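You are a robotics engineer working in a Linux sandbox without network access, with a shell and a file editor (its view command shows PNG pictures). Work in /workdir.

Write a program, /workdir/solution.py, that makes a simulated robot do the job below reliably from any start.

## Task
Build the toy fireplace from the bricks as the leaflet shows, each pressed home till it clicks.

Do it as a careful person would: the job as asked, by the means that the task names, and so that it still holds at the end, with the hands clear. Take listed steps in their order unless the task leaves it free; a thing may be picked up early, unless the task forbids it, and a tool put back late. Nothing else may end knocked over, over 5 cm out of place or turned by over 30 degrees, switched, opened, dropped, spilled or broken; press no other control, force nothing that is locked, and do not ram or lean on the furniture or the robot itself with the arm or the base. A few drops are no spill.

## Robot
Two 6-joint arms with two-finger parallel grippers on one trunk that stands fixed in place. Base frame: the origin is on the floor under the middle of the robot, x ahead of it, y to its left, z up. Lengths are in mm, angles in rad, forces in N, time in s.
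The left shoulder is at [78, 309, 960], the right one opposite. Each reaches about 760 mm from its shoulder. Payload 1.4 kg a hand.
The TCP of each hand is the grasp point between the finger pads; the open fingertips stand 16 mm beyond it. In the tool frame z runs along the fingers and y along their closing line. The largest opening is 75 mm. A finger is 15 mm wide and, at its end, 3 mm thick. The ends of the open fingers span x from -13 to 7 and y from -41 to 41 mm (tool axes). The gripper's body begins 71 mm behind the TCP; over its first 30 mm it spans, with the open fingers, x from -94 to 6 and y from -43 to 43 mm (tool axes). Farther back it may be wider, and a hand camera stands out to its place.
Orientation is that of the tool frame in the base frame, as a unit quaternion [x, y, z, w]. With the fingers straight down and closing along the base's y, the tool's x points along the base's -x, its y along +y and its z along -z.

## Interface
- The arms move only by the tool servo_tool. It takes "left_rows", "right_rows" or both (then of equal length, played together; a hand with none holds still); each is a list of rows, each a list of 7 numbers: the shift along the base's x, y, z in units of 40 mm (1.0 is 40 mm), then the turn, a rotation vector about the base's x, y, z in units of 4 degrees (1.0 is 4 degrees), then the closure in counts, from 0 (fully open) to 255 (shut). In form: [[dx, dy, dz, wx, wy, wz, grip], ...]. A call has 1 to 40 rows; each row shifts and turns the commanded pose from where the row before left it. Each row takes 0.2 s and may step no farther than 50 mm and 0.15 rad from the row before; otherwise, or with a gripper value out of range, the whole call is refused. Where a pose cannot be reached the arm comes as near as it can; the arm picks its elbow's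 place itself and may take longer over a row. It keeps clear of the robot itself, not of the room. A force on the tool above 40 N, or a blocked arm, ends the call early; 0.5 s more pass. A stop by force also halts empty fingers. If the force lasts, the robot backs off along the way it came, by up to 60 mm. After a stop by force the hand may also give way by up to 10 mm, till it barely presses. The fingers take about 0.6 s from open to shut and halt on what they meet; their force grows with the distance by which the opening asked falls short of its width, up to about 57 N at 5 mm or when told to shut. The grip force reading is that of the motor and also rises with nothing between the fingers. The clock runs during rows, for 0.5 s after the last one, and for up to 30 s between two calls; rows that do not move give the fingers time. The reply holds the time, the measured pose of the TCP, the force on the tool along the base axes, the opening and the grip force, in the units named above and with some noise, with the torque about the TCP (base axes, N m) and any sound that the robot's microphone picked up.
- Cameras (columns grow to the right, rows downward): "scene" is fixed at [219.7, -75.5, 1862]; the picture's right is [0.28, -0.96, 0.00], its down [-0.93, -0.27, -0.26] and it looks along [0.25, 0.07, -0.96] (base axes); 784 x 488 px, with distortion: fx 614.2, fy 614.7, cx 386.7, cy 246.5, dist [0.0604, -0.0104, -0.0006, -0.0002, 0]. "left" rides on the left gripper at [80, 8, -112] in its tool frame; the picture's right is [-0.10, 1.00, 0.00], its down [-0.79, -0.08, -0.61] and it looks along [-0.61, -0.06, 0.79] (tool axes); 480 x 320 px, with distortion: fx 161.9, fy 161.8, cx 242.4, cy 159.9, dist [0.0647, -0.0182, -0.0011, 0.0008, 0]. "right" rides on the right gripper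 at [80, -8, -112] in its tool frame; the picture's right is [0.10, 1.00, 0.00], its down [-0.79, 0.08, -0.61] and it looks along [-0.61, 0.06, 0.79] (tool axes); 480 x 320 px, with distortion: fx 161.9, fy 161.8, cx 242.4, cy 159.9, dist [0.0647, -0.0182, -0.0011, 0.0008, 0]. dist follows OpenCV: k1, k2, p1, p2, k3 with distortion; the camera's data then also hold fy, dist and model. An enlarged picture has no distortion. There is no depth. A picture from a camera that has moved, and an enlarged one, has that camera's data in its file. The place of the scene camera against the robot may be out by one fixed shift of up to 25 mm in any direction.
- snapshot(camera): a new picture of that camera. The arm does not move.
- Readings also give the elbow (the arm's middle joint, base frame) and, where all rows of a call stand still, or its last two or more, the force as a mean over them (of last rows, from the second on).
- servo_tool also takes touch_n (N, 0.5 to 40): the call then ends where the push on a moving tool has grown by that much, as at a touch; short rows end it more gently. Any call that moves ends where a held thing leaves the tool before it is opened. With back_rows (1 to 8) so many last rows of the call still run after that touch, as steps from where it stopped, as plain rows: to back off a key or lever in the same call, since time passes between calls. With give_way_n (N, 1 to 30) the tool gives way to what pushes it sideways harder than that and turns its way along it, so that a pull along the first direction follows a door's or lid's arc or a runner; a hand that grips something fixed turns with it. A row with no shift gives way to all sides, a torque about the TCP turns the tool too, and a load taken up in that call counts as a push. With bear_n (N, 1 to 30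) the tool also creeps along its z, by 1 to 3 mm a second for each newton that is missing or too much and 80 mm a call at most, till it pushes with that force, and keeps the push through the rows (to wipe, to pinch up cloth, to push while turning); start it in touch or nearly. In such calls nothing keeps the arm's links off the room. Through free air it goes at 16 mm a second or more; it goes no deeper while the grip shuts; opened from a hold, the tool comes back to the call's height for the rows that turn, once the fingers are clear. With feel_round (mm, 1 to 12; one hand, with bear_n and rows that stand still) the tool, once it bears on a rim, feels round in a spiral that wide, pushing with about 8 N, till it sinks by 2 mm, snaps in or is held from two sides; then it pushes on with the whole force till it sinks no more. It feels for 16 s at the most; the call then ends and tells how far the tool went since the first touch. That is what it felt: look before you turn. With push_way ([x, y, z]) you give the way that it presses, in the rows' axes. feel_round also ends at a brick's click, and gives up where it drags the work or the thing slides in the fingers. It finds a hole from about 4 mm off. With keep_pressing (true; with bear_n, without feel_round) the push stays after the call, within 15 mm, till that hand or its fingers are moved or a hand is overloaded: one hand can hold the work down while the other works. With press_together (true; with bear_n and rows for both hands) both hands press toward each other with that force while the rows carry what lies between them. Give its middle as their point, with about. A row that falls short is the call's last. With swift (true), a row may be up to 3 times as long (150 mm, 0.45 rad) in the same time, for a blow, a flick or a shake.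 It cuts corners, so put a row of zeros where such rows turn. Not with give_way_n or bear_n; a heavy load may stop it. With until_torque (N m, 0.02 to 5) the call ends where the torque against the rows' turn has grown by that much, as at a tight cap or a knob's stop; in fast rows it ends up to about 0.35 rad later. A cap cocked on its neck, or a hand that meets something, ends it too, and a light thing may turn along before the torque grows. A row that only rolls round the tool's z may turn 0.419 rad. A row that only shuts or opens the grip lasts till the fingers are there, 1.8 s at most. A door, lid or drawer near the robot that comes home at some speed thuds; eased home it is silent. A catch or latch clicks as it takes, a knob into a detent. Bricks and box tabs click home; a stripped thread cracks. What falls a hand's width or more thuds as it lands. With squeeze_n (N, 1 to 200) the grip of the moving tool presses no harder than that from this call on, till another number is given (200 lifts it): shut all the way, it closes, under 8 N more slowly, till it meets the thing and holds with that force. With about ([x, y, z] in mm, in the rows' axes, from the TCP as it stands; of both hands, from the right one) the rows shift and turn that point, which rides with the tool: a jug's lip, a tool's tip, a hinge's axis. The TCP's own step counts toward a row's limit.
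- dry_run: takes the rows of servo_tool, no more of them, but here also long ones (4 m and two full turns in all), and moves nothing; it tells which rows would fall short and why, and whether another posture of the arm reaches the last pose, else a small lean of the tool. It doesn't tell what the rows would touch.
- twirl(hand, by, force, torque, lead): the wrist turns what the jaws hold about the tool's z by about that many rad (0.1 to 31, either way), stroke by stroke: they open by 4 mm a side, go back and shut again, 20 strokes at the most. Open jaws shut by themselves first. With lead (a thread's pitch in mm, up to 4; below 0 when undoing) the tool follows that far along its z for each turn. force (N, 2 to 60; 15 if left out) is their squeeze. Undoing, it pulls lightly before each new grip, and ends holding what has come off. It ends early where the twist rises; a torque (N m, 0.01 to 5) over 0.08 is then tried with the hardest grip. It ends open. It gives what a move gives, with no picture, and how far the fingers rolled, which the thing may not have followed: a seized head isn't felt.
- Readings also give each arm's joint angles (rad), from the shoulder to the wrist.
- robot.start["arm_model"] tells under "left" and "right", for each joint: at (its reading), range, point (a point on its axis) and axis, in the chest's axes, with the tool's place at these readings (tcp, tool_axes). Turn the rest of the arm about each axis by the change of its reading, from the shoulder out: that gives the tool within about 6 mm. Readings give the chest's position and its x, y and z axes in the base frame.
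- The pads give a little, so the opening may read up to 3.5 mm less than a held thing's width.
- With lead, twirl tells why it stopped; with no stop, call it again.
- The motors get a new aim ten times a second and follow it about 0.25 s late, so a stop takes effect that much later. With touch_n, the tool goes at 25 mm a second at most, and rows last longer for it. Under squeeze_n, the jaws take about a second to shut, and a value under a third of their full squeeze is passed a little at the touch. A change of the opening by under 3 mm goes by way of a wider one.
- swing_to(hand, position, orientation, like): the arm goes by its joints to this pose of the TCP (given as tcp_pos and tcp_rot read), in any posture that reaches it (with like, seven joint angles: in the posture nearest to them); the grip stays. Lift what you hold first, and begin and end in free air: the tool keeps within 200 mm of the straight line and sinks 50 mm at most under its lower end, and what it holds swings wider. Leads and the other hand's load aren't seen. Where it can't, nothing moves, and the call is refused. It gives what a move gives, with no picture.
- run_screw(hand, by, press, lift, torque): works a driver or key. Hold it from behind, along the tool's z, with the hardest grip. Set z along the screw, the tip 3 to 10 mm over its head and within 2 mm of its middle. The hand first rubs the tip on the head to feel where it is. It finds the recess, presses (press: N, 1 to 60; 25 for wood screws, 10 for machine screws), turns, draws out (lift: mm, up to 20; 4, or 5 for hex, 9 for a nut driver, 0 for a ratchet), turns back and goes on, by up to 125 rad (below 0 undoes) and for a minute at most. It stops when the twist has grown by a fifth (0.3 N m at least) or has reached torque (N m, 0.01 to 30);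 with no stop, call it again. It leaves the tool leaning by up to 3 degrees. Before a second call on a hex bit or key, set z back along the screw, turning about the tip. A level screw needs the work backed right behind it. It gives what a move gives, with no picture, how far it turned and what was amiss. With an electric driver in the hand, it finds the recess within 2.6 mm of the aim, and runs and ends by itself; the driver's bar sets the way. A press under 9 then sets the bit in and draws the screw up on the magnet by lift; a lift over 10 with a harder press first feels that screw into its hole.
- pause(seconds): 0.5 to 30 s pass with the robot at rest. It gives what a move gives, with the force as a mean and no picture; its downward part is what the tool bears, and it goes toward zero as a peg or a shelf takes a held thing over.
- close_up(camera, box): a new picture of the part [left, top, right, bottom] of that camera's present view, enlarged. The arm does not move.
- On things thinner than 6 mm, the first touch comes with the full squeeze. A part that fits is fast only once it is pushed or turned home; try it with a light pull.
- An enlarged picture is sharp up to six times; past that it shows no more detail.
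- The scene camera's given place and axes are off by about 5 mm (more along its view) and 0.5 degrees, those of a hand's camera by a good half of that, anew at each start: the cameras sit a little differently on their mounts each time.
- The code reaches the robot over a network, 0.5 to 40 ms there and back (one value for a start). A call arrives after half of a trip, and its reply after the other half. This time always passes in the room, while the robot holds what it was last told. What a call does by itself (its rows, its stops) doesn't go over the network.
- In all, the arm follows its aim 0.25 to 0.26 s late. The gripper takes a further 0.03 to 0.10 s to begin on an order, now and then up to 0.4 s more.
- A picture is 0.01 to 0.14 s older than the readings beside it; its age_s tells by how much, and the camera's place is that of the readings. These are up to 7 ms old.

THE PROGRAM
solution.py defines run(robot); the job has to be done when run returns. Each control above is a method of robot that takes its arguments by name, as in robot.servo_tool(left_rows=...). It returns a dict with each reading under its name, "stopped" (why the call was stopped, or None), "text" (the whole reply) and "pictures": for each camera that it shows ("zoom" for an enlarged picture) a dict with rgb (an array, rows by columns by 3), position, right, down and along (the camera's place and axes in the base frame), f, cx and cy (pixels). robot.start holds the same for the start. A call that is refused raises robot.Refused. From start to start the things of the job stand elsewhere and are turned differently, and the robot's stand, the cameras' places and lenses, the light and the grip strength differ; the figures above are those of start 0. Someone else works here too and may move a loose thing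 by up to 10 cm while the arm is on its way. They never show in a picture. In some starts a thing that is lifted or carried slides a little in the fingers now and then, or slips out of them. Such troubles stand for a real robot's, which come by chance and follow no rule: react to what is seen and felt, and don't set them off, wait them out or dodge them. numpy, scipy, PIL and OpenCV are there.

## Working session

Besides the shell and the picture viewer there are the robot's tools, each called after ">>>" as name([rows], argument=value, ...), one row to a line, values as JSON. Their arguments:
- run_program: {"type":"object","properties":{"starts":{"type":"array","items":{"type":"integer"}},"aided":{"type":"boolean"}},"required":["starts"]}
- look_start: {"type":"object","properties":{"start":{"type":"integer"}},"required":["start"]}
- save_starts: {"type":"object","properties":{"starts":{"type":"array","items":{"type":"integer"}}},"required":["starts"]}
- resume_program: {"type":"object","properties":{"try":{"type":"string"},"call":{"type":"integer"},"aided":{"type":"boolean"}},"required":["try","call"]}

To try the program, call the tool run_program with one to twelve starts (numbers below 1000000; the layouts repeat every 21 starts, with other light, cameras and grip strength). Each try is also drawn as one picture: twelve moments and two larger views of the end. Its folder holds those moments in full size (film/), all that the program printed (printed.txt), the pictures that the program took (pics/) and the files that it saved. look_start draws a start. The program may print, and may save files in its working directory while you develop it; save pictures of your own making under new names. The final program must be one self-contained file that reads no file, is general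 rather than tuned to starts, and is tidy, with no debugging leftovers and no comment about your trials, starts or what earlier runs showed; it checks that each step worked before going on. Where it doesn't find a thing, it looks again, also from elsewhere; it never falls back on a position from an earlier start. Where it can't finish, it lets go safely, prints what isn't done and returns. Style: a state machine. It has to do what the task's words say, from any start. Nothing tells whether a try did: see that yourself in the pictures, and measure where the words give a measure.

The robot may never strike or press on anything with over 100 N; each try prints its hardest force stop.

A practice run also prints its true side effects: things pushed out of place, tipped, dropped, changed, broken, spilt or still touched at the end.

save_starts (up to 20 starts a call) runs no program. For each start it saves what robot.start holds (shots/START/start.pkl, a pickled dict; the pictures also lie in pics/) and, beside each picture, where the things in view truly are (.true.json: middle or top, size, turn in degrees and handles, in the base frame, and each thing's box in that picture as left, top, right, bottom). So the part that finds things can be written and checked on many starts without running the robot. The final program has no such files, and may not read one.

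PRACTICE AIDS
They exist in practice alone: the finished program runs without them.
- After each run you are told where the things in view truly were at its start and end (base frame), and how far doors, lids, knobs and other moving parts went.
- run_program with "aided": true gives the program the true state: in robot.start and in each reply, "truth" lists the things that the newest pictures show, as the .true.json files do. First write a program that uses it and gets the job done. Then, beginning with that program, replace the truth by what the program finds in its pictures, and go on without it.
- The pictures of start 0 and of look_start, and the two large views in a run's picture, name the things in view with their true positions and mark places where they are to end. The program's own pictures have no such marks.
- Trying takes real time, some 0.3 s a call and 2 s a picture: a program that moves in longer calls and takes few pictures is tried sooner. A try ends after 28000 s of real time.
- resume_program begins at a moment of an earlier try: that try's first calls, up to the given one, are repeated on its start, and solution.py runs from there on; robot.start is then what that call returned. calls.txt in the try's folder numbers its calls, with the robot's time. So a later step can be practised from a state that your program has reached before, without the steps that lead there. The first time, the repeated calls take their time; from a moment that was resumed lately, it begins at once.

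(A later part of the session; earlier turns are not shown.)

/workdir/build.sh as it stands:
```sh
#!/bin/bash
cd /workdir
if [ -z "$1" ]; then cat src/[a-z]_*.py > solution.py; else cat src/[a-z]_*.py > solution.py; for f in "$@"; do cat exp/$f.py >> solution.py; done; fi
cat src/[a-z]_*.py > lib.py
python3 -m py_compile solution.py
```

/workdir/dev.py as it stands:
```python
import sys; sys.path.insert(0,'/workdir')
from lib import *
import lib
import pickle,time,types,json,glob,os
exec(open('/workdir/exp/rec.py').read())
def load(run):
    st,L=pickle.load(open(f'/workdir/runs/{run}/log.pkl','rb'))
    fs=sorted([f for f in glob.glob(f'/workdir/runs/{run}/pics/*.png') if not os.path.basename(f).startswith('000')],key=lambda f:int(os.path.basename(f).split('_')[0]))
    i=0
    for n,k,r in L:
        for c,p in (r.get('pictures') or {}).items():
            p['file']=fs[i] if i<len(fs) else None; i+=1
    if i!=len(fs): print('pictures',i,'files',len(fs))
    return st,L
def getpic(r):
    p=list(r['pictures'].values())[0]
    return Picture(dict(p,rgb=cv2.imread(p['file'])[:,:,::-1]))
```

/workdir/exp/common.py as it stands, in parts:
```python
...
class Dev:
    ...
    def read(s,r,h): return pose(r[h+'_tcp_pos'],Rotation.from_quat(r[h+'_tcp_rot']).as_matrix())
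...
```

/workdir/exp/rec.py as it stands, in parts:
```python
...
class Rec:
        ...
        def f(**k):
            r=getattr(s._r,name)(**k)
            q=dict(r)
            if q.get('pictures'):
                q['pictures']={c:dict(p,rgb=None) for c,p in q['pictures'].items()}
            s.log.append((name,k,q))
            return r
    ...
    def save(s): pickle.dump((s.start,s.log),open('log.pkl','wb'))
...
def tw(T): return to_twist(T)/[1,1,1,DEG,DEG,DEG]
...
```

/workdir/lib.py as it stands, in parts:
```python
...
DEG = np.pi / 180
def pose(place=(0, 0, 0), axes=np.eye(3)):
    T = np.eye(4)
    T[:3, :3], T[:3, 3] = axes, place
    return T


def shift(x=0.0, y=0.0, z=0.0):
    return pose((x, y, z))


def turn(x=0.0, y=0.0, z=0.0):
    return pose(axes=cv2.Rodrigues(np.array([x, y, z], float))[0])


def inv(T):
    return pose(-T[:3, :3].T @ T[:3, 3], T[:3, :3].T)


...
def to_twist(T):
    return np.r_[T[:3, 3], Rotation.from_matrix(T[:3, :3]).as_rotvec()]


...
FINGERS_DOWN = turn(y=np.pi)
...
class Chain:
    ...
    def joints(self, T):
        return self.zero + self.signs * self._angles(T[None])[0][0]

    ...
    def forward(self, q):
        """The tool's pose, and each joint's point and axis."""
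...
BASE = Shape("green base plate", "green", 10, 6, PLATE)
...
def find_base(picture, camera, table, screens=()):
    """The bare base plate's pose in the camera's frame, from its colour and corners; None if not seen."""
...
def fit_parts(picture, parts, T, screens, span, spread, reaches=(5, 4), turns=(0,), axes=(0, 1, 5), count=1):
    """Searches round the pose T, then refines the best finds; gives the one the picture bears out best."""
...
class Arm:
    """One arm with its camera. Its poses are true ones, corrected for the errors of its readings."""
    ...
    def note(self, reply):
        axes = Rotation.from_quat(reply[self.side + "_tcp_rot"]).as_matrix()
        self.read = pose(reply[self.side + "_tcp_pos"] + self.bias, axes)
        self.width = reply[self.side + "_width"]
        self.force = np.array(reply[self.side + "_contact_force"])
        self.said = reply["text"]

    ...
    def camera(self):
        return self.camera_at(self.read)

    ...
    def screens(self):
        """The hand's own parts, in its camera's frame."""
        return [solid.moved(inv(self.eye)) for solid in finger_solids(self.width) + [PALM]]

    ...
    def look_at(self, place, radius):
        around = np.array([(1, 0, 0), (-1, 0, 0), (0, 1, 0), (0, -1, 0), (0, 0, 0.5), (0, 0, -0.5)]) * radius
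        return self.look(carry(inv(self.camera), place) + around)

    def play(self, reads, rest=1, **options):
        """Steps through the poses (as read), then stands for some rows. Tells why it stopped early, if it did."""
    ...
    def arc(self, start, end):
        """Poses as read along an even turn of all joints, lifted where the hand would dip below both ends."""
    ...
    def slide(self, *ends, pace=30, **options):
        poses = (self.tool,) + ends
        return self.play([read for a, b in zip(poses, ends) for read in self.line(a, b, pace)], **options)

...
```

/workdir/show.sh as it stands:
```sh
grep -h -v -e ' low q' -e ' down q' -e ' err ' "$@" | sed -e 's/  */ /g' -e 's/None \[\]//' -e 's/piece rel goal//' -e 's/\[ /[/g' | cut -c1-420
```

```bash
cd /workdir; ./show.sh runs/010_start25/printed.txt | grep -v -e hover -e held -e unload -e ' open' -e '^ \[\]' | cut -c1-150; ./show.sh runs/010_start8/printed.txt | grep -e FEEL -e ' e ' -e RESULT -e ' base' | cut -c1-200
```

```text
12 [394.58 10.78 739.71 0. 0. 176.24] [0.46 0.63 0.44 0.06 0.07 0.14]
red right room 0.08 k 3 z 8 tilt 0 call 34
 base q 0.88 moved [-0.29 0.57 0.43 0.01 -0.19 -0.13]  [-0.16 2.01 16.21 -0.09 0.25 -0.04] [-0.1 0. 0.9]
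 base q 0.88 moved [1.52 -1.42 0.33 -0.02 -0.15 0.2 ]  [-0.27 1.9 5.07 -0.04 0.2 -0.05] [0.1 0.6 0.3]
 down 5 went [-0.85 0.45 -1.96] [-0.08 0.08 0.03] F [-3. -4. 5.] 
 q 0.86 0.87 e [0.15 2.68 4.41 0.15 0.91 -0.42] plate [0.37 -0.66 -0.24 0.11] F [-3. -4. 5.]
 slide [0.38 3.16 -0. ] [0.21 0.7 0.25] []
 q 0.86 0.86 e [0.2 2.67 4.5 0.58 0.77 -0.32] plate [0.18 -0.59 -0.31 0.01] F [-4.5 -4.8 4.2]
 slide [0.43 3.15 -1.5 ] [0.08 0.45 -0.12] []
 q 0.85 0.86 e [0.17 2.66 4.75 1.42 0.64 -0.54] plate [-0.08 -0.22 0.09 -0.02] F [-4.2 -5.3 6.1]
 slide [0.4 3.14 0. ] [0.11 0.85 -0.17] []
 q 0.86 0.86 e [0.27 2.41 4.91 1.87 0.61 -0.52] plate [0.02 -0.05 0.1 0.03] F [-3.7 -4.8 5.5]
 slide [0.51 2.88 0.01] [1.19 3.7 -1.37] []
 q 0.86 0.85 e [-0.27 0.05 3.35 1.93 0.67 -0.57] plate [-0.36 -1.23 0.15 -0.09] F [-4.4 -4.5 2.7]
 slide [-0.76 0.18 -1.5 ] [0.08 0.41 -0.13] []
 q 0.87 0.86 e [-0.25 0.06 3.33 1.98 0.71 -0.46] plate [0.08 -0.22 -0.22 -0.01] F [-4.4 -6.5 5.1]
 slide [-0.73 0.21 0. ] [-0.02 0.18 -0.09] []
 q 0.86 0.85 e [-0.25 0.06 3.13 1.88 1.05 -0.41] plate [0.1 0.11 -0.06 -0.01] F [5.3 2.7 6.3]
 down 4 went [0.16 -0.54 -1.66] [-0.04 0.15 -0. ] F [2.3 1.6 9.8] 
 q 0.86 0.85 e [-0.27 0.04 2.23 1.91 1.08 -0.38] plate [-0.11 0.57 -0.49 -0.03] F [2.3 1.6 9.8]
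 down 4 went [-0.44 0.62 -1.75] [0.04 0.08 0.02] F [3.5 3.3 12.9] 
 q 0.83 0.86 e [-0.28 0.47 1.15 2.52 1.09 -0.4 ] plate [0.51 -0.32 -0.35 0.03] F [3.5 3.3 12.9]
 down 4 went [-0.07 0.11 -0.69] [-0.08 0.06 -0.01] F [4.4 1.5 16.3] 
 q 0.83 0.85 e [-0.29 0.64 1.19 2.82 1.12 -0.48] plate [0.22 0.12 -0.74 0.01] F [4.4 1.5 16.3]
 down 4 went [-0.03 0.42 -0.72] [-0.02 0.07 0.04] F [3.3 1.3 19.7] 
 q 0.82 0.85 e [-0.32 0.45 1.12 2.53 1.25 -0.49] plate [0.29 0.29 -0.54 -0. ] F [3.3 1.3 19.7]
 down 4 went [-0.64 -0.22 -1.77] [-0.07 0. 0.03] F [1.4 0.5 24.2] 
 q 0.82 0.85 e [-0.33 0.56 1.25 2.55 1.43 -0.46] plate [0.74 0.79 -1.45 -0.02] F [1.4 0.5 24.2]
 down 4 went [-0.16 -0.18 -1.31] [-0.36 0.27 -0. ] F [-1.4 -3.3 27.3] 
 q 0.83 0.85 e [-0.31 0.65 1.25 2.92 1.3 -0.44] plate [0.51 0.39 -1.22 -0.02] F [-1.4 -3.3 27.3]
 RESULT q 0.82 [-0.39 0.09 0.64 1.12 -0.28 -0.37] z 8.07
red right room 0.53 k 2 z 8 tilt 0 call 82
 base q 0.77 moved [-1.29 1.19 -0.02 -0.19 -0.01 -0.08]  [0.64 -1.36 15.85 0.19 0.25 -0.01] [-0.4 0. 1. ]
 base q 0.79 moved [0.58 -0.24 0.38 -0.2 -0.01 0.07]  [0.29 -1.82 5. 0.26 0.18 -0.02] [0.4 -0.8 2.3]
 down 5 went [0.47 -0.18 -2.21] [-0.11 0.56 0.14] F [-3.6 -4.4 5.4] 
 q 0.84 0.87 e [0.82 -1.57 4.57 0.43 0.07 0.19] plate [-0.21 -0.15 -0.26 -0.08] F [-3.6 -4.4 5.4]
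 slide [0.93 -2.07 -0.01] [1.77 -1.67 -0.26] []
 q 0.84 0.87 e [0.81 -1.62 4.59 -0.05 -0.07 0.32] plate [-1.17 1.51 0.05 -0.18] F [1.3 2.5 6.5]
 slide [0.9 -2.13 -0. ] [0.96 -0.82 -0.05] []
 q 0.84 0.87 e [0.81 -1.64 4.8 -0.66 -0.29 0.19] plate [-0.69 0.46 -0.16 0.01] F [2.4 3.5 7.3]
 slide [0.9 -2.15 -0. ] [0.53 -0.61 0. ] []
 q 0.85 0.87 e [0.8 -1.61 4.93 -0.93 -0.53 0.05] plate [-0.13 0.22 0.08 -0.01] F [1.1 2.7 6.2]
 slide [0.89 -2.12 0. ] [0.12 -0.55 -0.02] []
 q 0.84 0.87 e [0.75 -1.6 5.09 -1.55 -0.71 -0.03] plate [0.11 0.47 0.04 -0.01] F [3. 4.2 5.8]
 slide [0.82 -2.11 0. ] [1.66 -2.68 -1.76] []
 q 0.85 0.87 e [-0.02 0.12 3.38 -1.29 -0.46 -0.13] plate [-0.78 0.6 0.06 0.2 ] F [2.3 3.3 3.2]
 slide [-0.06 0.62 -1.5 ] [0.35 -0.14 -0.43] []
 q 0.86 0.87 e [-0.02 0.12 3.37 -1.29 -0.5 -0.09] plate [-0.02 0.02 -0.31 0.01] F [-2.1 -2. 6.5]
 slide [-0.07 0.62 -0. ] [0.32 -0.11 -0.1 ] []
 down 4 went [-0.2 -0.1 -1. ] [-0. 0.11 0.12] F [-1.8 -1. 9. ] 
 q 0.86 0.87 e [-0.04 0.07 2.78 -1.36 -0.51 -0.09] plate [0.11 -0.01 -0.49 0.04] F [-1.8 -1. 9. ]
 down 4 went [0.17 -0.45 -2.38] [0.03 0.12 -0.08] F [1.6 2.2 13.3] 
 q 0.85 0.87 e [-0.13 0.04 0.83 -1.39 -0.43 -0.1 ] plate [-0.1 0.64 -0.33 -0.02] F [1.6 2.2 13.3]
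 down 4 went [-0.5 0.45 -1.18] [-0.1 0.28 0.05] F [-1.8 -0.8 20.7] 
 q 0.85 0.87 e [-0.13 0.02 0.8 -1.35 -0.55 -0.05] plate [0.57 -0.45 -1.39 0.01] F [-1.8 -0.8 20.7]
 down 4 went [-0.4 -0.1 -0.36] [0.04 0.07 0.04] F [-0.6 -0.1 24.6] 
 q 0.85 0.87 e [-0.13 0.05 0.79 -1.28 -0.55 -0.1 ] plate [0.37 0.07 -0.51 0.02] F [-0.6 -0.1 24.6]
 down 4 went [-1.57 -2.06 -1.67] [-0.27 0.35 0.03] F [2.5 1.9 28.2] 
 q 0.85 0.86 e [-0.12 0.04 0.82 -1.29 -0.65 -0.06] plate [1.8 1.86 -1.72 -0. ] F [2.5 1.9 28.2]
 down 4 went [-1.31 -1.1 -3.77] [-0.37 0.42 0.03] F [-1. -0.9 29.4] 
 q 0.85 0.56 e [-0.26 0.11 -0.21 0.49 -2.03 -0.59] plate [1.92 0.23 -1.43 0.64] F [-1. -0.9 29.4]
 RESULT q 0.84 [-0.03 0.21 1.04 -0.58 -0.76 -0.21] z 8.07
black left room 0.51 k 2 z 8 tilt 0 call 131
 base q 0.73 moved [1.28 2. 0.72 -0.34 -0.19 -0.25]  [1.73 -0.2 13.67 0.49 0.2 0.16] [1.3 -0.7 0.5]
 base q 0.73 moved [0.26 -0. -0.17 -0.39 -0.26 -0.04]  [1.87 -0.28 5.21 0.22 -0.13 0.15] [-4.3 2.9 2.4]
 down 5 went [0.14 0.33 -1.6 ] [-0.14 -0.08 0.06] F [3.1 -2.7 4.9] 
 q 0.85 0.76 e [1.78 -0.25 3.75 0.38 0.19 0.22] plate [-0.15 -0.46 -0.1 0.06] F [3.1 -2.7 4.9]
 slide [2.25 -0.46 -1.51] [0.59 0.06 -0.52] []
 q 0.85 0.75 e [1.71 -0.19 3.86 0.12 -0.3 0.2 ] plate [-0.17 0.05 -0.4 0.04] F [-3.8 3.3 7.9]
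 slide [2.19 -0.38 -0.01] [1.34 1.36 -0.05] []
 q 0.85 0.76 e [1.68 -0.24 4.04 -0.05 -0.55 0.1 ] plate [-1.04 -1.42 0.01 0.19] F [-4.6 2.8 6.9]
 slide [2.15 -0.44 -0.01] [0.45 -0.24 -0.02] []
 q 0.85 0.76 e [1.64 -0.22 4.2 -0.25 -0.92 0.11] plate [-0.14 0.15 -0.01 -0.02] F [-4. 2.4 7.6]
 slide [2.11 -0.41 -0.01] [0.58 0.2 0.06] []
 q 0.86 0.76 e [1.57 -0.23 4.43 -0.44 -1.48 0.05] plate [-0.36 -0.09 -0.04 0.05] F [-5.3 2.1 6.6]
 slide [2.04 -0.43 -0.01] [3.82 -1.62 -1.27] []
 q 0.87 0.76 e [-0.73 0.18 2.76 -0.1 -1.2 0.35] plate [-1.56 1.24 0.44 -0.32] F [-5.3 2. 4.7]
 down 4 went [-0.12 0.27 -2.37] [-0.15 -0.05 -0.1 ] F [0.6 -0.4 9.4] 
 q 0.86 0.76 e [-0.7 0.07 1.14 0.03 -1.18 0.19] plate [0.35 -0.15 -0.63 0.04] F [0.6 -0.4 9.4]
 down 4 went [-0.13 -0.04 -1.65] [-0.02 0.03 -0.11] F [1.7 -1.5 13.7] 
 q 0.86 0.77 e [-0.69 0.06 0.2 0.08 -1.16 0.19] plate [0.28 0.06 -0.74 -0.03] F [1.7 -1.5 13.7]
 down 4 went [0.15 0.2 -0.91] [0.1 0.11 0.02] F [-3.1 2.3 17.2] 
 q 0.86 0.77 e [-0.69 0.06 0.23 0.05 -1.22 0.2 ] plate [-0.21 0.04 -0.58 0.02] F [-3.1 2.3 17.2]
 down 4 went [-0.7 -0.03 -0.82] [0.16 0.21 -0.1 ] F [-3.2 2.2 22.7] 
 q 0.87 0.77 e [-0.66 0.02 0.27 0.04 -1.23 0.21] plate [0.78 0.03 -0.73 -0.05] F [-3.2 2.2 22.7]
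 down 4 went [-0.89 1.17 -1.72] [0.07 0.23 0.06] F [-1.2 0.5 27.2] 
 q 0.87 0.77 e [-0.68 0.04 0.24 0.18 -1.14 0.21] plate [1.11 -1.01 -1.57 0.02] F [-1.2 0.5 27.2]
 down 4 went [-1.13 0.73 -2.69] [0.26 0.34 -0.08] F [-2.9 1.6 29.3] 
 q 0.86 0.77 e [-0.69 0.07 0.17 0.19 -1.07 0.18] plate [1.58 -0.54 -2.59 0. ] F [-2.9 1.6 29.3]
 RESULT q 0.85 [-1.51 0.1 -1.06 0.04 -0.37 0.15] z 6.53
beige right room 0.35 k 2 z 8 tilt 0 call 178
 base q 0.66 moved [1.37 -1.73 -0.45 -0.02 -0.16 0.2 ]  [-0.45 4.4 15.52 -0.15 0.33 -0.18] [-5. -6.7 1.3]
 base q 0.65 moved [0.59 -0.14 0.66 -0.07 -0.1 0.03]  [-1.4 2.48 5.19 0.04 0.02 -0.06] [0.7 -0.5 1.3]
 down 5 went [-0.01 -0.52 -2.8 ] [-0.03 0.07 0.02] F [1.7 2.3 7.2] 
 q 0.88 0.57 e [-0.76 1.84 4. -0.25 0.36 0.14] plate [-0.4 0.18 -0.33 -0.06] F [1.7 2.3 7.2]
 slide [-2.36 -0.8 0.01] [-0.43 0.26 0.63] []
 q 0.88 0.58 e [-0.78 1.79 4.13 0.31 0.44 0.26] plate [0.57 -0.13 0.33 0. ] F [4.3 3.5 5.5]
 slide [-2.31 -0.84 0.01] [-0.17 -0.11 0.06] []
 q 0.88 0.57 e [-0.76 1.76 4.27 0.69 0.57 0.3 ] plate [0.39 0.18 -0.15 0.01] F [4.7 3.8 5.4]
 slide [-2.27 -0.82 0.01] [-0.34 -0.04 -0.14] []
 q 0.88 0.57 e [-0.69 1.71 4.45 1.2 0.62 0.36] plate [0.23 0.48 -0.19 -0.01] F [3.7 3.3 6.9]
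 slide [-2.23 -0.74 0.02] [-0.54 0.37 0.07] []
 q 0.89 0.56 e [-0.64 1.66 4.5 1.38 0.57 0.42] plate [0.39 -0.02 0.01 0.03] F [4. 5.6 6.1]
 slide [-2.17 -0.69 0.02] [-4.05 -0.97 -0.73] []
 q 0.88 0.56 e [-0.14 -0.05 3.4 1.33 0.21 0.23] plate [2.41 1.16 0.37 0.08] F [1.1 -1.3 3.4]
 slide [0.18 -0.62 -1.5 ] [1.21 -0.33 -0.61] []
 q 0.88 0.56 e [-0.15 -0.06 3.23 1.29 0.27 0.21] plate [-0.88 0.55 -0.51 -0.09] F [-3. -4. 4.9]
 down 4 went [0.3 0.39 -0.89] [0.06 0.13 0.04] F [-1.8 -2.1 9.2] 
 q 0.87 0.56 e [-0.16 -0.05 2.9 1.33 0.36 0.2 ] plate [0. -0.29 -0.57 -0.01] F [-1.8 -2.1 9.2]
 down 4 went [0.39 -0.2 -2.88] [-0.01 0.05 -0.12] F [4.1 3.5 11.3] 
 q 0.86 0.57 e [-0.23 -0.02 0.19 1.46 0.46 0.16] plate [-0.16 0.16 -0.19 -0.02] F [4.1 3.5 11.3]
 down 4 went [-0.04 0.08 -0.77] [-0.15 0.06 -0.08] F [3.4 3.6 15.3] 
 q 0.86 0.57 e [-0.28 0.01 0.1 1.55 0.43 0.16] plate [0.16 0.12 -0.91 -0.01] F [3.4 3.6 15.3]
 down 4 went [0.25 -0.59 -0.8 ] [-0.28 0.09 -0.1 ] F [0.8 1. 21.1] 
 q 0.86 0.57 e [-0.27 -0.01 0.11 1.46 0.43 0.19] plate [-0.23 0.99 -0.92 -0.09] F [0.8 1. 21.1]
 down 4 went [-1.12 -1.38 -1.63] [-0.59 -0.05 0.03] F [1.8 3.4 25.2] 
 q 0.86 0.57 e [-0.3 0.02 0.02 1.46 0.46 0.17] plate [1.24 1.66 -1.33 -0.05] F [1.8 3.4 25.2]
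 down 4 went [-0.08 -0.51 -1.46] [-0.2 0.25 0.02] F [-1.4 0.6 28.3] 
 q 0.86 0.56 e [-0.27 0. -0.04 1.12 0.43 0.18] plate [0.01 0.8 -1.3 -0.04] F [-1.4 0.6 28.3]
 RESULT q 0.89 [0.01 0.02 0.25 0.17 -0.15 0.08] z 7.48
red left room 0.37 k 1 z 8 tilt 0 call 227
 base q 0.65 moved [2.01 0.36 1.25 -0.27 -0.14 -0.03]  [-2.6 0.01 10.47 0.18 -0.03 0.09] [-1.2 1.5 -0.1]
 base q 0.64 moved [0.04 0.27 1.41 -0.33 -0.16 -0. ]  [-1.87 -0.87 6.04 0.15 -0.09 0.04] [1. -0.9 0.4]
 down 5 went [-0.06 -0.24 -2.94] [0.02 0.04 -0.07] F [-2.9 2.3 4.8] 
 q 0.83 0.67 e [-1.98 -1.1 4.44 0.01 0.22 0.28] plate [0.15 0.13 0.46 0.05] F [-2.9 2.3 4.8]
 slide [-2.5 -1.18 -1.5 ] [-0.45 -0.84 -0.21] []
 q 0.83 0.67 e [-1.89 -1.08 4.43 -0.15 0.44 0.3 ] plate [0.61 0.44 -0.06 -0.07] F [0.9 -1.8 7.5]
 slide [-2.4 -1.17 0. ] [-0.48 -1.06 -0.36] []
 q 0.82 0.67 e [-1.81 -1. 4.33 -0.53 0.9 0.13] plate [0.21 0.47 -0.15 -0.02] F [2.8 -2.8 6.8]
 slide [-2.32 -1.09 0.01] [-0.49 -0.78 -0.01] []
 q 0.82 0.67 e [-1.83 -0.97 4.44 -0.64 1.47 0.08] plate [0.51 0.07 0.1 0.02] F [3.4 -1.2 7.2]
 slide [-2.35 -1.06 0.01] [-0.83 -0.75 0.02] []
 q 0.83 0.68 e [-1.85 -1.01 4.73 -0.94 2.18 -0.05] plate [0.64 0.61 0.04 -0.01] F [4.6 -2. 6.3]
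 slide [-2.36 -1.1 0.01] [-0.99 -0.95 -0.02] []
 q 0.84 0.68 e [-1.07 -0.44 4.74 -0.99 2.3 -0.03] plate [0.3 0.15 0.03 0.01] F [5.2 -2.1 6. ]
 slide [-1.57 -0.54 0.01] [-1.41 -0.72 -0.15] []
 q 0.83 0.67 e [-1. -0.41 4.81 -1.13 2.51 -0.15] plate [1.72 0.31 -0.31 -0.04] F [4.5 -1.8 7.2]
 slide [-1.5 -0.5 0.01] [-1.02 -0.73 -0. ] []
 down 4 went [0.1 0.5 -0.7] [0.08 -0.08 0. ] F [4.1 -3.6 12.2] 
 q 0.82 0.67 e [-0.82 -0.47 4.87 -1.13 2.45 -0.31] plate [0.81 0.28 -0.92 0.04] F [4.1 -3.6 12.2]
 down 4 went [-0.06 0.05 -1.11] [-0. 0.07 0.01] F [0.3 0.9 18.8] 
 q 0.83 0.68 e [-0.74 -0.5 4.85 -1.24 2.48 -0.18] plate [0.32 -0.28 -0.73 -0.01] F [0.3 0.9 18.8]
 down 4 went [-0.32 0.5 -1.12] [0.11 -0.02 -0.02] F [1.5 -1.5 22.9] 
 q 0.84 0.68 e [-0.69 -0.58 4.91 -1.32 2.62 -0.22] plate [0.48 -1.06 -1.38 0.01] F [1.5 -1.5 22.9]
 down 4 went [-0.37 0.83 -1.49] [0.03 0.02 0. ] F [-0.7 0.5 26.9] None ['heard: click']
 RESULT q 0.40 [4.71 1.85 3.31 -0.72 0.12 -0.64] z 30.82
 .
 base q 0.90 moved [0.33 -1.34 -0.07 -0.22 0.04 -0.06]  [-0.71 3.19 13.08 0.21 0.13 0.41] [-0.3 -0.6 0.9]
 base q 0.89 moved [1.32 -1.08 0.03 -0.22 0.06 -0.18]  [0.32 1.83 4.96 0.26 0.12 0.09] [-1.6 1.3 1.2]
 FEEL 17.5 [-4.49 -4.86 -2.05] [2.26 -2.47 -0.5 ] [-1.9 5.9 10.7] ['the left tool went since the first touch: [-2.6, -2.5, 0.2]']
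 q 0.82 0.84 e [2.44 0.07 4.51 2.94 2.72 -0.48] plate [0.65 -1.52 -1.51 -0. ] F [-1.9 5.9 10.7]
 RESULT q 0.88 [3.32 -3.16 4.1 0.23 0.35 -2.44] z 11.05
 base q 0.77 moved [-0.85 1.16 0.64 -0.07 -0.02 0.06]  [0.42 -3.36 13.26 -0.13 0.08 -0.15] [0.4 0.2 0.9]
 base q 0.80 moved [-0.48 -0.11 0.55 -0.08 -0. 0.06]  [0. -2.82 5.29 -0.25 -0.03 -0.15] [-3.6 -2.1 1.1]
 FEEL 17.299999999999983 [-3.66 2.64 -2.43] [-1.72 -3.1 0.54] [-0.4 -4.1 10.2] ['the right tool went since the first touch: [-0.9, -0.4, 0.2]']
 q 0.84 0.85 e [0.04 -2.55 4.75 3.53 -2.04 0.36] plate [-0.8 -2.32 -0.45 0.13] F [-0.4 -4.1 10.2]
 RESULT q 0.36 [-2.74 -5.07 3.03 0.15 -0.73 0.9 ] z 10.66
 base q 0.51 moved [-0.45 -1.19 0.38 -0.52 0.76 -1.74]  [5.03 0.95 13.53 0.44 -0.55 1.78] [-0.1 -0.3 2.1]
 base q 0.71 moved [-0.04 -0.59 0.95 -0.16 0.08 -1.02]  [1.82 1.72 4.68 -0.38 0.48 1.15] [-2.4 -3. 0.5]
 FEEL 17.30000000000001 [-4.25 0.5 -1.32] [0.16 -2.6 0.66] [-0.4 -1.8 9.5] ['the right tool went since the first touch: [-0.8, -0.6, 0.3]']
 q 0.76 0.70 e [1.65 1.74 4.71 2.97 0.29 1.94] plate [-0.01 -2.84 -0.5 0.22] F [-0.4 -1.8 9.5]
 RESULT q 0.48 [-4.69 0.07 0.13 -0.36 -0.11 -0.08] z 7.90
 base q 0.68 moved [0.21 0.4 0.38 -0. 0.03 0.1 ]  [-0.73 2.62 14.43 -0.21 -0.33 0.32] [-0.6 -1.2 1.1]
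 base q 0.68 moved [1.19 1.22 0.43 -0.06 0.04 -0.24]  [-2.81 2.44 5.97 -0.07 -0.01 0.08] [-0.2 -0.3 1.1]
 FEEL 17.5 [-3.83 1.85 -3.8 ] [0.24 -0.81 0.54] [-1.7 -3.7 10.5] ['the right tool went since the first touch: [-1.2, 0.4, 0.0]']
 q 0.88 0.61 e [-4.36 2.76 4.27 0.53 0.49 0.39] plate [-1.52 -4.86 -0.7 0.26] F [-1.7 -3.7 10.5]
 RESULT q 0.44 [-4.66 2.38 -2.2 -0.07 0.33 -0.64] z 5.18
```

```bash
cd /workdir
cat > tmp/fr.py <<'EOF'
from dev import *
import matplotlib; matplotlib.use('Agg'); import matplotlib.pyplot as plt
EOF
python3 -c "import matplotlib" ; cat > tmp/fr.py <<'EOF'
import sys; sys.path.insert(0,'/workdir')
from dev import *
st,L=load('010_start25')
R=types.SimpleNamespace(start=st)
print({k:v for k,v in L[40][2].items() if k.startswith('right')}); print(L[41][0],{k:v for k,v in list(L[41][2].get('pictures',{}).values())[0].items() if k!='rgb'})
side='right'
a=Arm(R,side); C=a.read.copy(); qp=a.chain.joints(a.read)
for i,(n,k,r) in enumerate(L):
    if n=='servo_tool' and side+'_rows' in k:
        for row in k[side+'_rows']:
            C=pose(C[:3,3]+np.array(row[:3])*40,(turn(*(np.array(row[3:6])*4*DEG))@C)[:3,:3])
        a.note(r); q=a.chain.joints(a.read); qc=a.chain.joints(C)
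        s=''
        if i+1<len(L) and L[i+1][0]=='close_up':
            p=list(L[i+1][2]['pictures'].values())[0]
            rd=pose(p['position'],Rotation.from_matrix(np.c_[p['right'],p['down'],p['along']]).as_matrix())@inv(a.mount)
            s=((a.chain.joints(rd)-q)*1000).round(1)
        if 18<i<100 and a.force[2]<3.5: print(i,'lag',((qc-q)*1000).round(1),'moved',((q-qp)*1000).round(1),s)
        qp=q
EOF
python3 tmp/fr.py | sed 's/  */ /g'
```

```text
{'right_tcp_pos': [257.6, 182.8, 768.9], 'right_tcp_rot': [0.344, 0.939, 0.014, 0.012], 'right_contact_force': [1.6, 3.0, -0.5], 'right_moment': [0.01, 0.02, -0.03], 'right_width': 45.7, 'right_gripper_force': 0.1, 'right_joint angles': [1.107, 1.126, 0.0, 0.942, 1.042, 1.59, 1.808], 'right_elbow': [173.7, -69.9, 1077.0], "right joints allow a turn about the tool's z of": [0.175, -0.698]}
close_up {'position': array([188.3, 227.4, 880.3]), 'right': array([0.57, 0.82, 0.04]), 'down': array([ 0.63, -0.46, 0.62]), 'along': array([ 0.53, -0.33, -0.78]), 'f': 834.2, 'cx': 232.5, 'cy': 239.0, 'age_s': 0.034, 'file': '/workdir/runs/010_start25/pics/052_zoom.png'}
21 lag [-1.1 3. -4.3 8.5 -5.8 -8.2] moved [ 35.1 411.7 -556.8 171.5 -165.7 -529.5] [ 1. -1.2 1.9 -0.5 0.8 0.7]
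24 lag [-1.2 -1. -0.2 0.3 1.7 -1.3] moved [ 229.4 -464.5 412.1 -51.3 159. -411.2] [ 0.9 -2. 1.5 -0.9 1.6 1.4]
27 lag [ 1.4 6.7 -8.9 4.9 4.8 2.2] moved [-177.7 284.7 -291.5 59.7 65.6 -784.7] [ 0.5 -2.4 4.3 -2.6 1.2 0.8]
29 lag [-3.1 9.2 -9.4 5. -0.4 -4.1] moved [ 287.1 216.9 -369.9 431.3 109.6 -301.6] [ 0.1 -0.6 1.5 -1.2 0.7 1.3]
31 lag [ 2.4 -1.8 3.9 -6.7 1.9 -1. ] moved [ 15.8 -74.8 431.1 -353.2 -57.9 -583.6] [ 0.1 -2.3 3.2 -2.9 0.6 -0.1]
33 lag [ 1.1 -1.4 -2.5 5.6 0.1 4. ] moved [-1489. -434.4 249.8 258.4 -126.5 1238.4] 
34 lag [ 1. -9.9 22.3 -18.6 -0.1 4.8] moved [ 1632.8 943.9 -1054.5 82.5 9.1 1850.9] [ 0.3 -2.8 6.4 -5.4 -0.3 -1.1]
36 lag [ 2.2 -7.6 20.1 -12.5 0.8 -0.7] moved [ -1.9 36.3 55. -101.5 0.8 -2. ] [-0.2 -0.6 1. -0.4 -1.2 0.8]
38 lag [ -1.4 -10.8 24.2 -16.6 -0.2 -2.9] moved [ 2.1 28.3 26.1 -46.7 2.8 -6.8] [ 0.6 -1.1 3.4 -4.1 0.3 0.5]
40 lag [ -3.2 -13.7 24.5 -17.3 -4.9 -3. ] moved [-0.2 -1.3 3. 0.1 2.2 -0.2] [-0.6 -1. 2.2 -3. -1.8 -1. ]
42 lag [ -1.2 -8.8 15.9 -10. -0.4 -3. ] moved [-1.9 -4.9 8.6 -7.3 -4.5 -0. ] 
43 lag [ -4.1 2.7 -14.2 11.4 -1.8 -3. ] moved [ 0.4 -84.1 -116.9 196.8 1.5 -1.6] [ 0.2 -0.8 1.3 -1.2 -0.2 -0. ]
45 lag [ 1.7 8.2 -9.1 0.5 1.4 -0.3] moved [ -385. 106.6 1.8 -107.7 8.3 -2637.1] [-0.3 -6.5 10.5 -6.2 -0.4 -0.8]
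47 lag [ -0.1 11.8 -18.8 10.7 -0.6 1.5] moved [ 4.4 15.7 12.8 -28.5 0.1 0.2] [ 0.1 -6.6 12.2 -7.6 -0.2 0.6]
57 lag [ 1.5 16. -18.7 -19.1 -17.6 -0. ] moved [ 4.1 29. -53.4 26.5 2.1 4.1] [ 0.4 -5.6 11.5 -7.3 1.1 0.4]
75 lag [ -0.3 8.2 -6.2 -11.9 -13.1 1.2] moved [ -0.3 3.4 -32.2 11.3 -14.6 -0.6] 
76 lag [ 1.5 4.9 4.7 -11.8 -4.8 3.1] moved [ -1.9 3.3 -10.9 -0.1 -8.3 -1.9] 
77 lag [ 1.3 9.5 -4.6 -3.1 -4.7 2.9] moved [ 0.3 -4.7 9.3 -8.7 -0.1 0.2] 
78 lag [ 0.9 2.8 -6.6 5.5 -2.7 2.5] moved [ -0.7 -28.6 -106.7 135.4 -2. -0.6] [-0.2 -4.9 8.8 -3.9 1. 0.6]
81 lag [ -2. -29.7 67. -33.6 -2.7 -0.4] moved [ 2.2 57.2 -242.1 182.9 0. 2.2] 
82 lag [-2.4 -2.4 -1.6 -0.9 1.6 1.2] moved [-532.2 -682.8 1406.3 -705.4 -9.6 510.2] [ 0.6 -0.6 0.1 -0.2 0.9 0.7]
84 lag [-2.6 1.7 3.4 -3.8 3.2 3.6] moved [ 2. 58.9 27.2 -98.2 3.5 -0.1] [ 0.7 -1.5 1. -0.1 0.3 1.9]
86 lag [ 0.1 9.9 -13.2 12.6 5.4 4.6] moved [ -0.7 40.2 35.7 -77.9 -0.1 1.2] [-1.1 0.8 -2. 2.1 0.8 -0.4]
88 lag [ 2.4 5.8 -5.6 5.7 6.5 2.3] moved [ -0.2 8.4 -20.9 22.6 0.5 4.3] [ 0.6 -1.4 2.3 -1.7 -0.1 0.7]
90 lag [-0.9 4.4 -6.6 6.1 4.4 0.9] moved [ 3.2 1.4 1. -0.4 2.1 1.3] 
91 lag [ 0.9 -0.9 -8.1 8.3 4.4 0.5] moved [ -3.3 -146. -73.2 219.1 -0.1 -3.3] [ 0.7 -1.5 1.8 -0.1 -0.1 0.3]
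93 lag [ 1. 16.1 -20.9 11.1 -1.4 -1.2] moved [ 540.6 300.7 -338.4 25.7 -10.7 1047.9] [-0.1 -0. 1. -0.8 -1.3 -0.6]
95 lag [ -1.9 14.6 -21.7 12.7 -5.5 -2.3] moved [ 0.9 24. 2.6 -25.1 -1.4 -1. ] [ 0.6 -1.8 3. -0.9 -0.1 1. ]Traceback (most recent call last):
  File "<string>", line 1, in <module>
    import matplotlib
ModuleNotFoundError: No module named 'matplotlib'
```

```bash
cd /workdir && cat > exp/small.py <<'EOF'
def run(robot):
    R=Rec(robot); out=[]
    try:
        a=Arm(R,'right'); t=robot.start['truth'][0]; B=shift(*t['centre'][:2],740)@turn(z=t['yaw']*DEG)
        a.opening=46
        T=shift(*B[:2,3],860)@turn(z=1.2)@FINGERS_DOWN
        a.play(a.arc(a.tool,T)); p=a.look_at(B[:3,3],125); Q=a.camera@find_base(p,a.camera,740,a.screens())
        a.slide(shift(*Q[:2,3],Q[2,3]+50)@turn(z=1.2)@FINGERS_DOWN)
        def go(tag,steps,rest=2):
            nonlocal Q
            rows=[[s[0]/40,s[1]/40,s[2]/40]+[v/4 for v in (list(s[3:]) or [0,0,0])]+[98.6] for s in steps]+[[0]*6+[98.6]]*rest
            r=R.servo_tool(right_rows=[[float(v) for v in w] for w in rows]); a.note(r)
            p=a.look_at(Q[:3,3],80); f=fit_parts(p,[(BASE,np.eye(4))],inv(a.camera)@Q,a.screens(),5,(5,5,5,.03,.03,.05)); Q=a.camera@f.T
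            out.append((tag,np.sum([list(s)+[0]*(6-len(s)) for s in steps]+[[0]*6],0),r['right_tcp_pos'],r['right_joint angles'],inv(f.T)@inv(a.eye)@shift(z=24),Q,r['time_s']))
        for i in range(4): go('wait',[],4)
        for ax in range(3):
            for s in [1]*5+[-1]*7: go('step',[np.eye(3)[ax]*.5*s])
        rng=np.random.default_rng(1)
        def dith(d,amp):
            az=np.arctan2(*(a.read[:2,3]-a.chain.foot)[::-1]); q=a.chain.joints(a.read); T0=a.chain.forward(q)[0]
            v=to_twist(a.chain.forward(q+amp)[0]@inv(T0)); v[:3]=(a.chain.forward(q+amp)[0]-T0)[:3,3]; v[3:]/=DEG
            lev=[0,1,1,-.8,-.8,.62,.62,-.46,-.46,.32,.32,-.2,-.2,.1,0]
            return [np.r_[d,0,0,0]]+[v*k for k in np.diff(lev)]
        for i in range(12): go('dither',dith(np.r_[rng.uniform(-1,1,2),0],np.array([5,-5,8,-12,12,10])*1e-3))
        for i in range(12):
            v=np.array([3,3,12,1,1,1.]); go('peck',[v+np.r_[rng.uniform(-1,1,2),0,0,0,0],0*v,-v*.5,-v*.3,-v*.2])
    finally:
        pickle.dump(out,open('out.pkl','wb')); R.save()
EOF
./build.sh rec small; cat > tmp/sm.py <<'EOF'
import sys; sys.path.insert(0,'/workdir')
from dev import *
o=pickle.load(open(sys.argv[1],'rb')); c=np.zeros(6); Q=o[0][5]; T0=Q@o[0][4]
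for tag,d,p,q,T,_,t in o:
    c+=d; T=Q@T
    print(tag,'cmd',c[:3].round(1),'read',(np.array(p)-o[0][2]).round(1),'true',(T-T0)[:3,3].round(1),tw(T@inv(T0))[3:].round(1),'q',((np.array(q)-o[0][3])[[0,1,3,4,5,6]]*1000).round().astype(int))
EOF
```

```text
(no output)
```

>>> run_program(starts=[8], aided=true)

```text
start 8: the program ran to its end; ended at 132 s after 131 calls; force stops 0; side effects: none; picture: runs/011_start8/film.png
truly, at the start (base frame, mm): green base plate middle [391.0, -15.0, 745.0], turned -90.0 degrees; black one-by-four brick middle [363.0, 436.0, 752.0], turned 23.0 degrees; black one-by-four brick middle [397.0, -333.0, 752.0], turned 27.0 degrees; orange two-by-two sloped brick middle [295.0, -110.0, 752.0], turned -78.0 degrees; beige two-by-three building plate middle [485.0, 27.0, 745.0], turned 25.0 degrees; beige two-by-three building plate middle [486.0, -153.0, 745.0], turned -83.0 degrees; red two-by-two brick middle [348.0, 254.0, 752.0], turned 29.0 degrees; red two-by-two brick middle [519.0, 261.0, 752.0], turned 8.0 degrees; red two-by-two brick middle [565.0, 341.0, 752.0], turned 68.0 degrees; red two-by-two brick middle [234.0, -114.0, 752.0], turned 107.0 degrees; white two-by-six arch brick middle [360.0, -251.0, 752.0], turned 152.0 degrees; white one-by-two brick middle [507.0, -387.0, 752.0], turned -102.0 degrees; white one-by-two brick middle [499.0, 130.0, 752.0], turned 159.0 degrees; brown two-by-four building plate middle [412.0, 136.0, 745.0], turned -68.0 degrees; brown two-by-four building plate middle [249.0, 159.0, 745.0], turned -48.0 degrees; grey two-by-two sloped brick middle [244.0, -294.0, 752.0], turned -84.0 degrees
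truly, at the end (base frame, mm): green base plate middle [391.0, -15.0, 745.0], turned -90.0 degrees; black one-by-four brick middle [363.0, 436.0, 752.0], turned 23.0 degrees; black one-by-four brick middle [397.0, -333.0, 752.0], turned 27.0 degrees; orange two-by-two sloped brick middle [295.0, -110.0, 752.0], turned -78.0 degrees; beige two-by-three building plate middle [485.0, 27.0, 745.0], turned 25.0 degrees; beige two-by-three building plate middle [486.0, -153.0, 745.0], turned -83.0 degrees; red two-by-two brick middle [348.0, 254.0, 752.0], turned 29.0 degrees; red two-by-two brick middle [565.0, 341.0, 752.0], turned 68.0 degrees; red two-by-two brick middle [234.0, -114.0, 752.0], turned 107.0 degrees; white two-by-six arch brick middle [360.0, -251.0, 752.0], turned 152.0 degrees; white one-by-two brick middle [507.0, -387.0, 752.0], turned -102.0 degrees; white one-by-two brick middle [499.0, 130.0, 752.0], turned 159.0 degrees; brown two-by-four building plate middle [412.0, 136.0, 745.0], turned -68.0 degrees; brown two-by-four building plate middle [249.0, 159.0, 745.0], turned -48.0 degrees; grey two-by-two sloped brick middle [244.0, -294.0, 752.0], turned -84.0 degrees; grey two-by-two sloped brick middle [367.0, -399.0, 752.0], turned 0.0 degrees
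```

```bash
cd /workdir && python3 tmp/sm.py runs/011_start8/out.pkl | sed -e 's/  */ /g' -e 's/\[ /[/g'
```

```text
wait cmd [0. 0. 0.] read [0. 0. 0.] true [0. 0. 0.] [0. 0. 0.] q [0 0 0 0 0 0]
wait cmd [0. 0. 0.] read [0. 0. 0.] true [-0. 0. -0.] [-0. 0. 0.] q [0 0 0 0 0 0]
wait cmd [0. 0. 0.] read [0. 0. 0.] true [0. 0. -0.1] [-0. 0. 0.] q [0 0 0 0 0 0]
wait cmd [0. 0. 0.] read [0. 0. -0.1] true [-0.1 0. -0.1] [-0. 0. 0.] q [0 0 0 0 0 0]
step cmd [0.5 0. 0. ] read [-0.5 -1. -1.2] true [-1. -0.9 -1.8] [-0.2 0.3 0. ] q [-1 -1 9 -4 0 -1]
step cmd [1. 0. 0.] read [0. -1.5 -1. ] true [-0.8 -0.8 -1.7] [-0.2 0.2 0.1] q [-1 -1 7 -2 0 -3]
step cmd [1.5 0. 0. ] read [1.2 -0.5 0.3] true [0.6 0.4 0. ] [0.1 -0.1 0.1] q [-3 0 -2 0 0 -3]
step cmd [2. 0. 0.] read [1.2 -0.4 0.3] true [0.6 0.4 0. ] [0.1 -0.1 0.1] q [-3 0 -2 0 0 -3]
step cmd [2.5 0. 0. ] read [1.2 -0.4 0.3] true [0.7 0.4 0. ] [0.1 -0.1 0.1] q [-3 0 -2 0 0 -3]
step cmd [2. 0. 0.] read [1.3 -0.4 0.3] true [0.7 0.4 0. ] [0.1 -0.1 0.1] q [-3 0 -2 0 0 -3]
step cmd [1.5 0. 0. ] read [1.3 -0.7 0.3] true [0.5 0.2 -0.1] [0. -0.1 0.1] q [-3 0 0 0 0 -3]
step cmd [1. 0. 0.] read [-0.3 -1.5 -1.3] true [-1. -1.1 -2.1] [-0.2 0.3 0.1] q [-1 -1 9 -4 0 -3]
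step cmd [0.5 0. 0. ] read [-0.2 -0.8 -0.4] true [-0.5 -0.7 -1.6] [-0.1 0.2 0.1] q [0 -1 7 -4 0 -3]
step cmd [0. 0. 0.] read [-0.6 -1.2 -0.6] true [-0.9 -1.1 -1.6] [-0.2 0.2 0.1] q [-1 -1 9 -4 0 -3]
step cmd [-0.5 0. 0. ] read [-0.6 -1.2 -0.6] true [-0.9 -1. -1.6] [-0.2 0.2 0.1] q [-1 -1 9 -4 0 -3]
step cmd [-1. 0. 0.] read [-1.8 -1.3 -0.5] true [-1.6 -1.7 -1.2] [-0.2 0.2 0.1] q [0 -5 14 -4 0 -3]
step cmd [-1. 0.5 0. ] read [-1.8 -1.3 -0.5] true [-1.5 -1.7 -1.2] [-0.2 0.3 0.2] q [0 -5 14 -4 0 -3]
step cmd [-1. 1. 0.] read [-0.9 -0.6 -0.1] true [-0.7 -0.8 -0.4] [-0.1 0.1 0.2] q [0 -5 9 -4 0 -3]
step cmd [-1. 1.5 0. ] read [-1.4 -0.4 -0.4] true [-1.1 -1. -0.8] [-0.1 0.1 0.2] q [2 -5 11 -4 0 -3]
step cmd [-1. 2. 0.] read [-1.4 0.8 0. ] true [-1.1 0.2 -0.4] [-0.1 0. 0.2] q [4 -3 5 -2 0 -1]
step cmd [-1. 2.5 0. ] read [-1.4 0.9 0. ] true [-1. 0.1 -0.4] [-0. 0.1 0.2] q [4 -3 5 -2 0 -1]
step cmd [-1. 2. 0.] read [-1.4 0.9 0. ] true [-1.1 0.3 -0.3] [-0.1 0.1 0.2] q [4 -3 5 -2 0 -1]
step cmd [-1. 1.5 0. ] read [-1.4 0.9 0. ] true [-1.1 0.3 -0.4] [-0.1 0.1 0.2] q [4 -3 5 -2 0 -1]
step cmd [-1. 1. 0.] read [-1.4 0.3 0.2] true [-1.3 0.1 -0.6] [-0.1 0.1 0.2] q [2 -3 7 -2 0 -1]
step cmd [-1. 0.5 0. ] read [-1.7 -0.7 -1.1] true [-2.2 -0.6 -1.8] [-0.2 0.3 0.2] q [2 -3 12 -4 0 -1]
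step cmd [-1. 0. 0.] read [-1.7 -0.7 -1.1] true [-2.2 -0.6 -1.8] [-0.2 0.3 0.2] q [2 -3 12 -4 0 -1]
step cmd [-1. -0.5 0. ] read [-1.7 -0.8 -1.1] true [-2.2 -0.6 -1.9] [-0.2 0.3 0.2] q [2 -3 12 -4 0 -1]
step cmd [-1. -1. 0.] read [-2.7 -2.1 -1. ] true [-3.3 -1.7 -1.9] [-0.3 0.4 0.2] q [0 -8 19 -6 0 -1]
step cmd [-1. -1. 0.5] read [-2.3 -2.6 -0.9] true [-3.2 -1.8 -1.9] [-0.3 0.4 0.3] q [-1 -8 19 -6 0 -3]
step cmd [-1. -1. 1.] read [-1.9 -1.8 0.3] true [-2.4 -1.1 -0.8] [-0.2 0.3 0.3] q [0 -8 16 -2 0 -3]
step cmd [-1. -1. 1.5] read [-1.9 -1.7 0.4] true [-2.4 -1.1 -0.7] [-0.2 0.3 0.3] q [0 -8 16 -2 0 -3]
step cmd [-1. -1. 2.] read [-1.8 -1.7 0.4] true [-2.4 -1.1 -0.6] [-0.2 0.2 0.3] q [0 -8 16 -2 0 -3]
step cmd [-1. -1. 2.5] read [-1.7 -2. 1.7] true [-2.4 -1.2 0.7] [-0.1 0.1 0.3] q [-1 -12 16 -2 0 -3]
step cmd [-1. -1. 2.] read [-1.4 -1.6 1.8] true [-2. -0.8 1.1] [-0. 0. 0.3] q [0 -10 14 -2 0 -3]
step cmd [-1. -1. 1.5] read [-1.4 -1.6 1.8] true [-2. -0.9 1.1] [-0. 0.1 0.3] q [0 -10 14 -2 0 -3]
step cmd [-1. -1. 1.] read [-1.2 -1.2 1.3] true [-1.6 -0.6 0.8] [-0. 0. 0.3] q [0 -8 12 -2 0 -3]
step cmd [-1. -1. 0.5] read [-2.1 -1.9 0.7] true [-2.6 -1.4 -0.1] [-0.2 0.2 0.3] q [0 -10 16 -2 0 -3]
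step cmd [-1. -1. 0.] read [-2.1 -1.7 0. ] true [-2.5 -1.5 -0.6] [-0.2 0.3 0.3] q [0 -10 19 -6 0 -3]
step cmd [-1. -1. -0.5] read [-2.1 -1.7 0. ] true [-2.6 -1.5 -0.6] [-0.2 0.3 0.3] q [0 -10 18 -6 0 -3]
step cmd [-1. -1. -1.] read [-2. -1.9 -0.5] true [-2.7 -1.6 -1.2] [-0.2 0.3 0.3] q [0 -10 21 -7 0 -3]
dither cmd [-1. -0.1 -1. ] read [-0.4 -1.6 -0.3] true [-1.2 -0.5 -0.9] [0.2 0.2 0.4] q [-3 -7 14 -7 -5 -7]
dither cmd [-1.7 0.8 -1. ] read [-1.6 0.1 -0.2] true [-1.9 0.8 -0.8] [0.3 0.4 0.5] q [0 -3 7 -2 -9 -7]
dither cmd [-2.1 0.6 -1. ] read [-2. 0. -0.4] true [-2.1 0.3 -0.9] [0.2 0.4 0.4] q [0 -5 11 -4 -7 -7]
dither cmd [-1.4 0.5 -1. ] read [-1.3 -1.2 -0.9] true [-2. -0.7 -1.4] [0.1 0.5 0.6] q [-1 -3 12 -2 -7 -10]
dither cmd [-1.3 -0.5 -1. ] read [-0.6 -2.2 -1.2] true [-0.7 -2.3 -1.7] [0. 0.4 0.4] q [-3 -5 16 -6 -5 -12]
dither cmd [-0.8 -0.4 -1. ] read [-0.5 -2. -1.1] true [-1. -1.7 -1.6] [-0. 0.5 0.5] q [-3 -1 9 -2 -5 -12]
dither cmd [-1.1 0.2 -1. ] read [0. -1.4 -1.6] true [-0.1 -1.2 -2.2] [-0. 0.4 0.3] q [-3 2 4 0 -5 -8]
dither cmd [-1.5 0.1 -1. ] read [0. -1.9 -1.3] true [-0.6 -1. -1.9] [0.1 0.5 0.7] q [-5 0 7 -2 -9 -15]
dither cmd [-2.3 -0.1 -1. ] read [-0.1 -1.8 -0.9] true [-0.8 -1.1 -1.4] [0.1 0.4 0.2] q [-5 -1 9 -4 -7 -7]
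dither cmd [-2.9 -0.6 -1. ] read [-1. -2.2 -0.7] true [-1.3 -2.1 -1.1] [0.1 0.4 0.3] q [-3 -7 16 -6 -5 -8]
dither cmd [-2.4 -1. -1. ] read [-1.3 -2.5 -1.9] true [-1.6 -2.3 -2.8] [0. 0.4 0.3] q [-3 -8 25 -11 -5 -8]
dither cmd [-2.4 -0.1 -1. ] read [-1.3 -2.5 -2.4] true [-1.6 -2.6 -3.3] [-0.3 0.7 0.2] q [-3 0 12 -2 -4 -7]
peck cmd [-1.5 0.4 -1. ] read [-1.1 -2.4 -4.4] true [-1.1 -2.7 -5.2] [-0.3 0.6 0.1] q [-3 2 18 -9 -2 -7]
peck cmd [-1.4 -0.1 -1. ] read [-1.1 -3.4 -4.2] true [-1.8 -2.7 -5. ] [-0.1 0.8 0.4] q [-7 -1 23 -11 -7 -10]
peck cmd [-2.1 0.9 -1. ] read [-1.5 -2.2 -4.9] true [-1.3 -2.9 -5.8] [-0.1 0.6 0.2] q [-1 -3 28 -18 -4 -7]
peck cmd [-2. 0.1 -1. ] read [-0.7 -3. -4.3] true [-0.7 -3.5 -5.2] [-0.2 0.7 0.1] q [-5 0 19 -11 -5 -8]
peck cmd [-1.8 0.7 -1. ] read [-0.9 -2.2 -5.4] true [-0.6 -2.9 -6.3] [-0.2 0.7 0.1] q [-3 4 18 -12 -5 -7]
peck cmd [-1.6 1.5 -1. ] read [-1.4 -1.2 -5. ] true [-1. -2. -5.9] [-0.2 0.7 0.1] q [-1 4 14 -9 -5 -3]
peck cmd [-2.5 1.6 -1. ] read [-1.1 -0.8 -4. ] true [-0.5 -1.4 -4.7] [-0.1 0.5 0.2] q [-1 2 16 -12 -4 -7]
peck cmd [-2.6 0.7 -1. ] read [-2. -2.2 -4.2] true [-2. -2.7 -5. ] [-0. 0.8 0.3] q [-3 -5 26 -14 -7 -10]
peck cmd [-2.3 1.4 -1. ] read [-1.9 -1.4 -3.6] true [-1.8 -2. -4.6] [-0. 0.9 0.2] q [-1 2 14 -6 -9 -8]
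peck cmd [-2.1 0.9 -1. ] read [-1.4 -2. -4. ] true [-1.4 -2.6 -4.8] [-0.1 0.6 0.3] q [-1 -3 25 -14 -5 -8]
peck cmd [-1.4 0.9 -1. ] read [-1.9 -2. -4.8] true [-1.6 -2.7 -5.7] [-0.3 0.6 0.2] q [0 -1 23 -14 -2 -5]
peck cmd [-1.4 1.4 -1. ] read [-1.7 -1.9 -5.6] true [-1.5 -2.3 -6.6] [-0.3 0.9 0.2] q [-1 6 16 -9 -5 -7]
```

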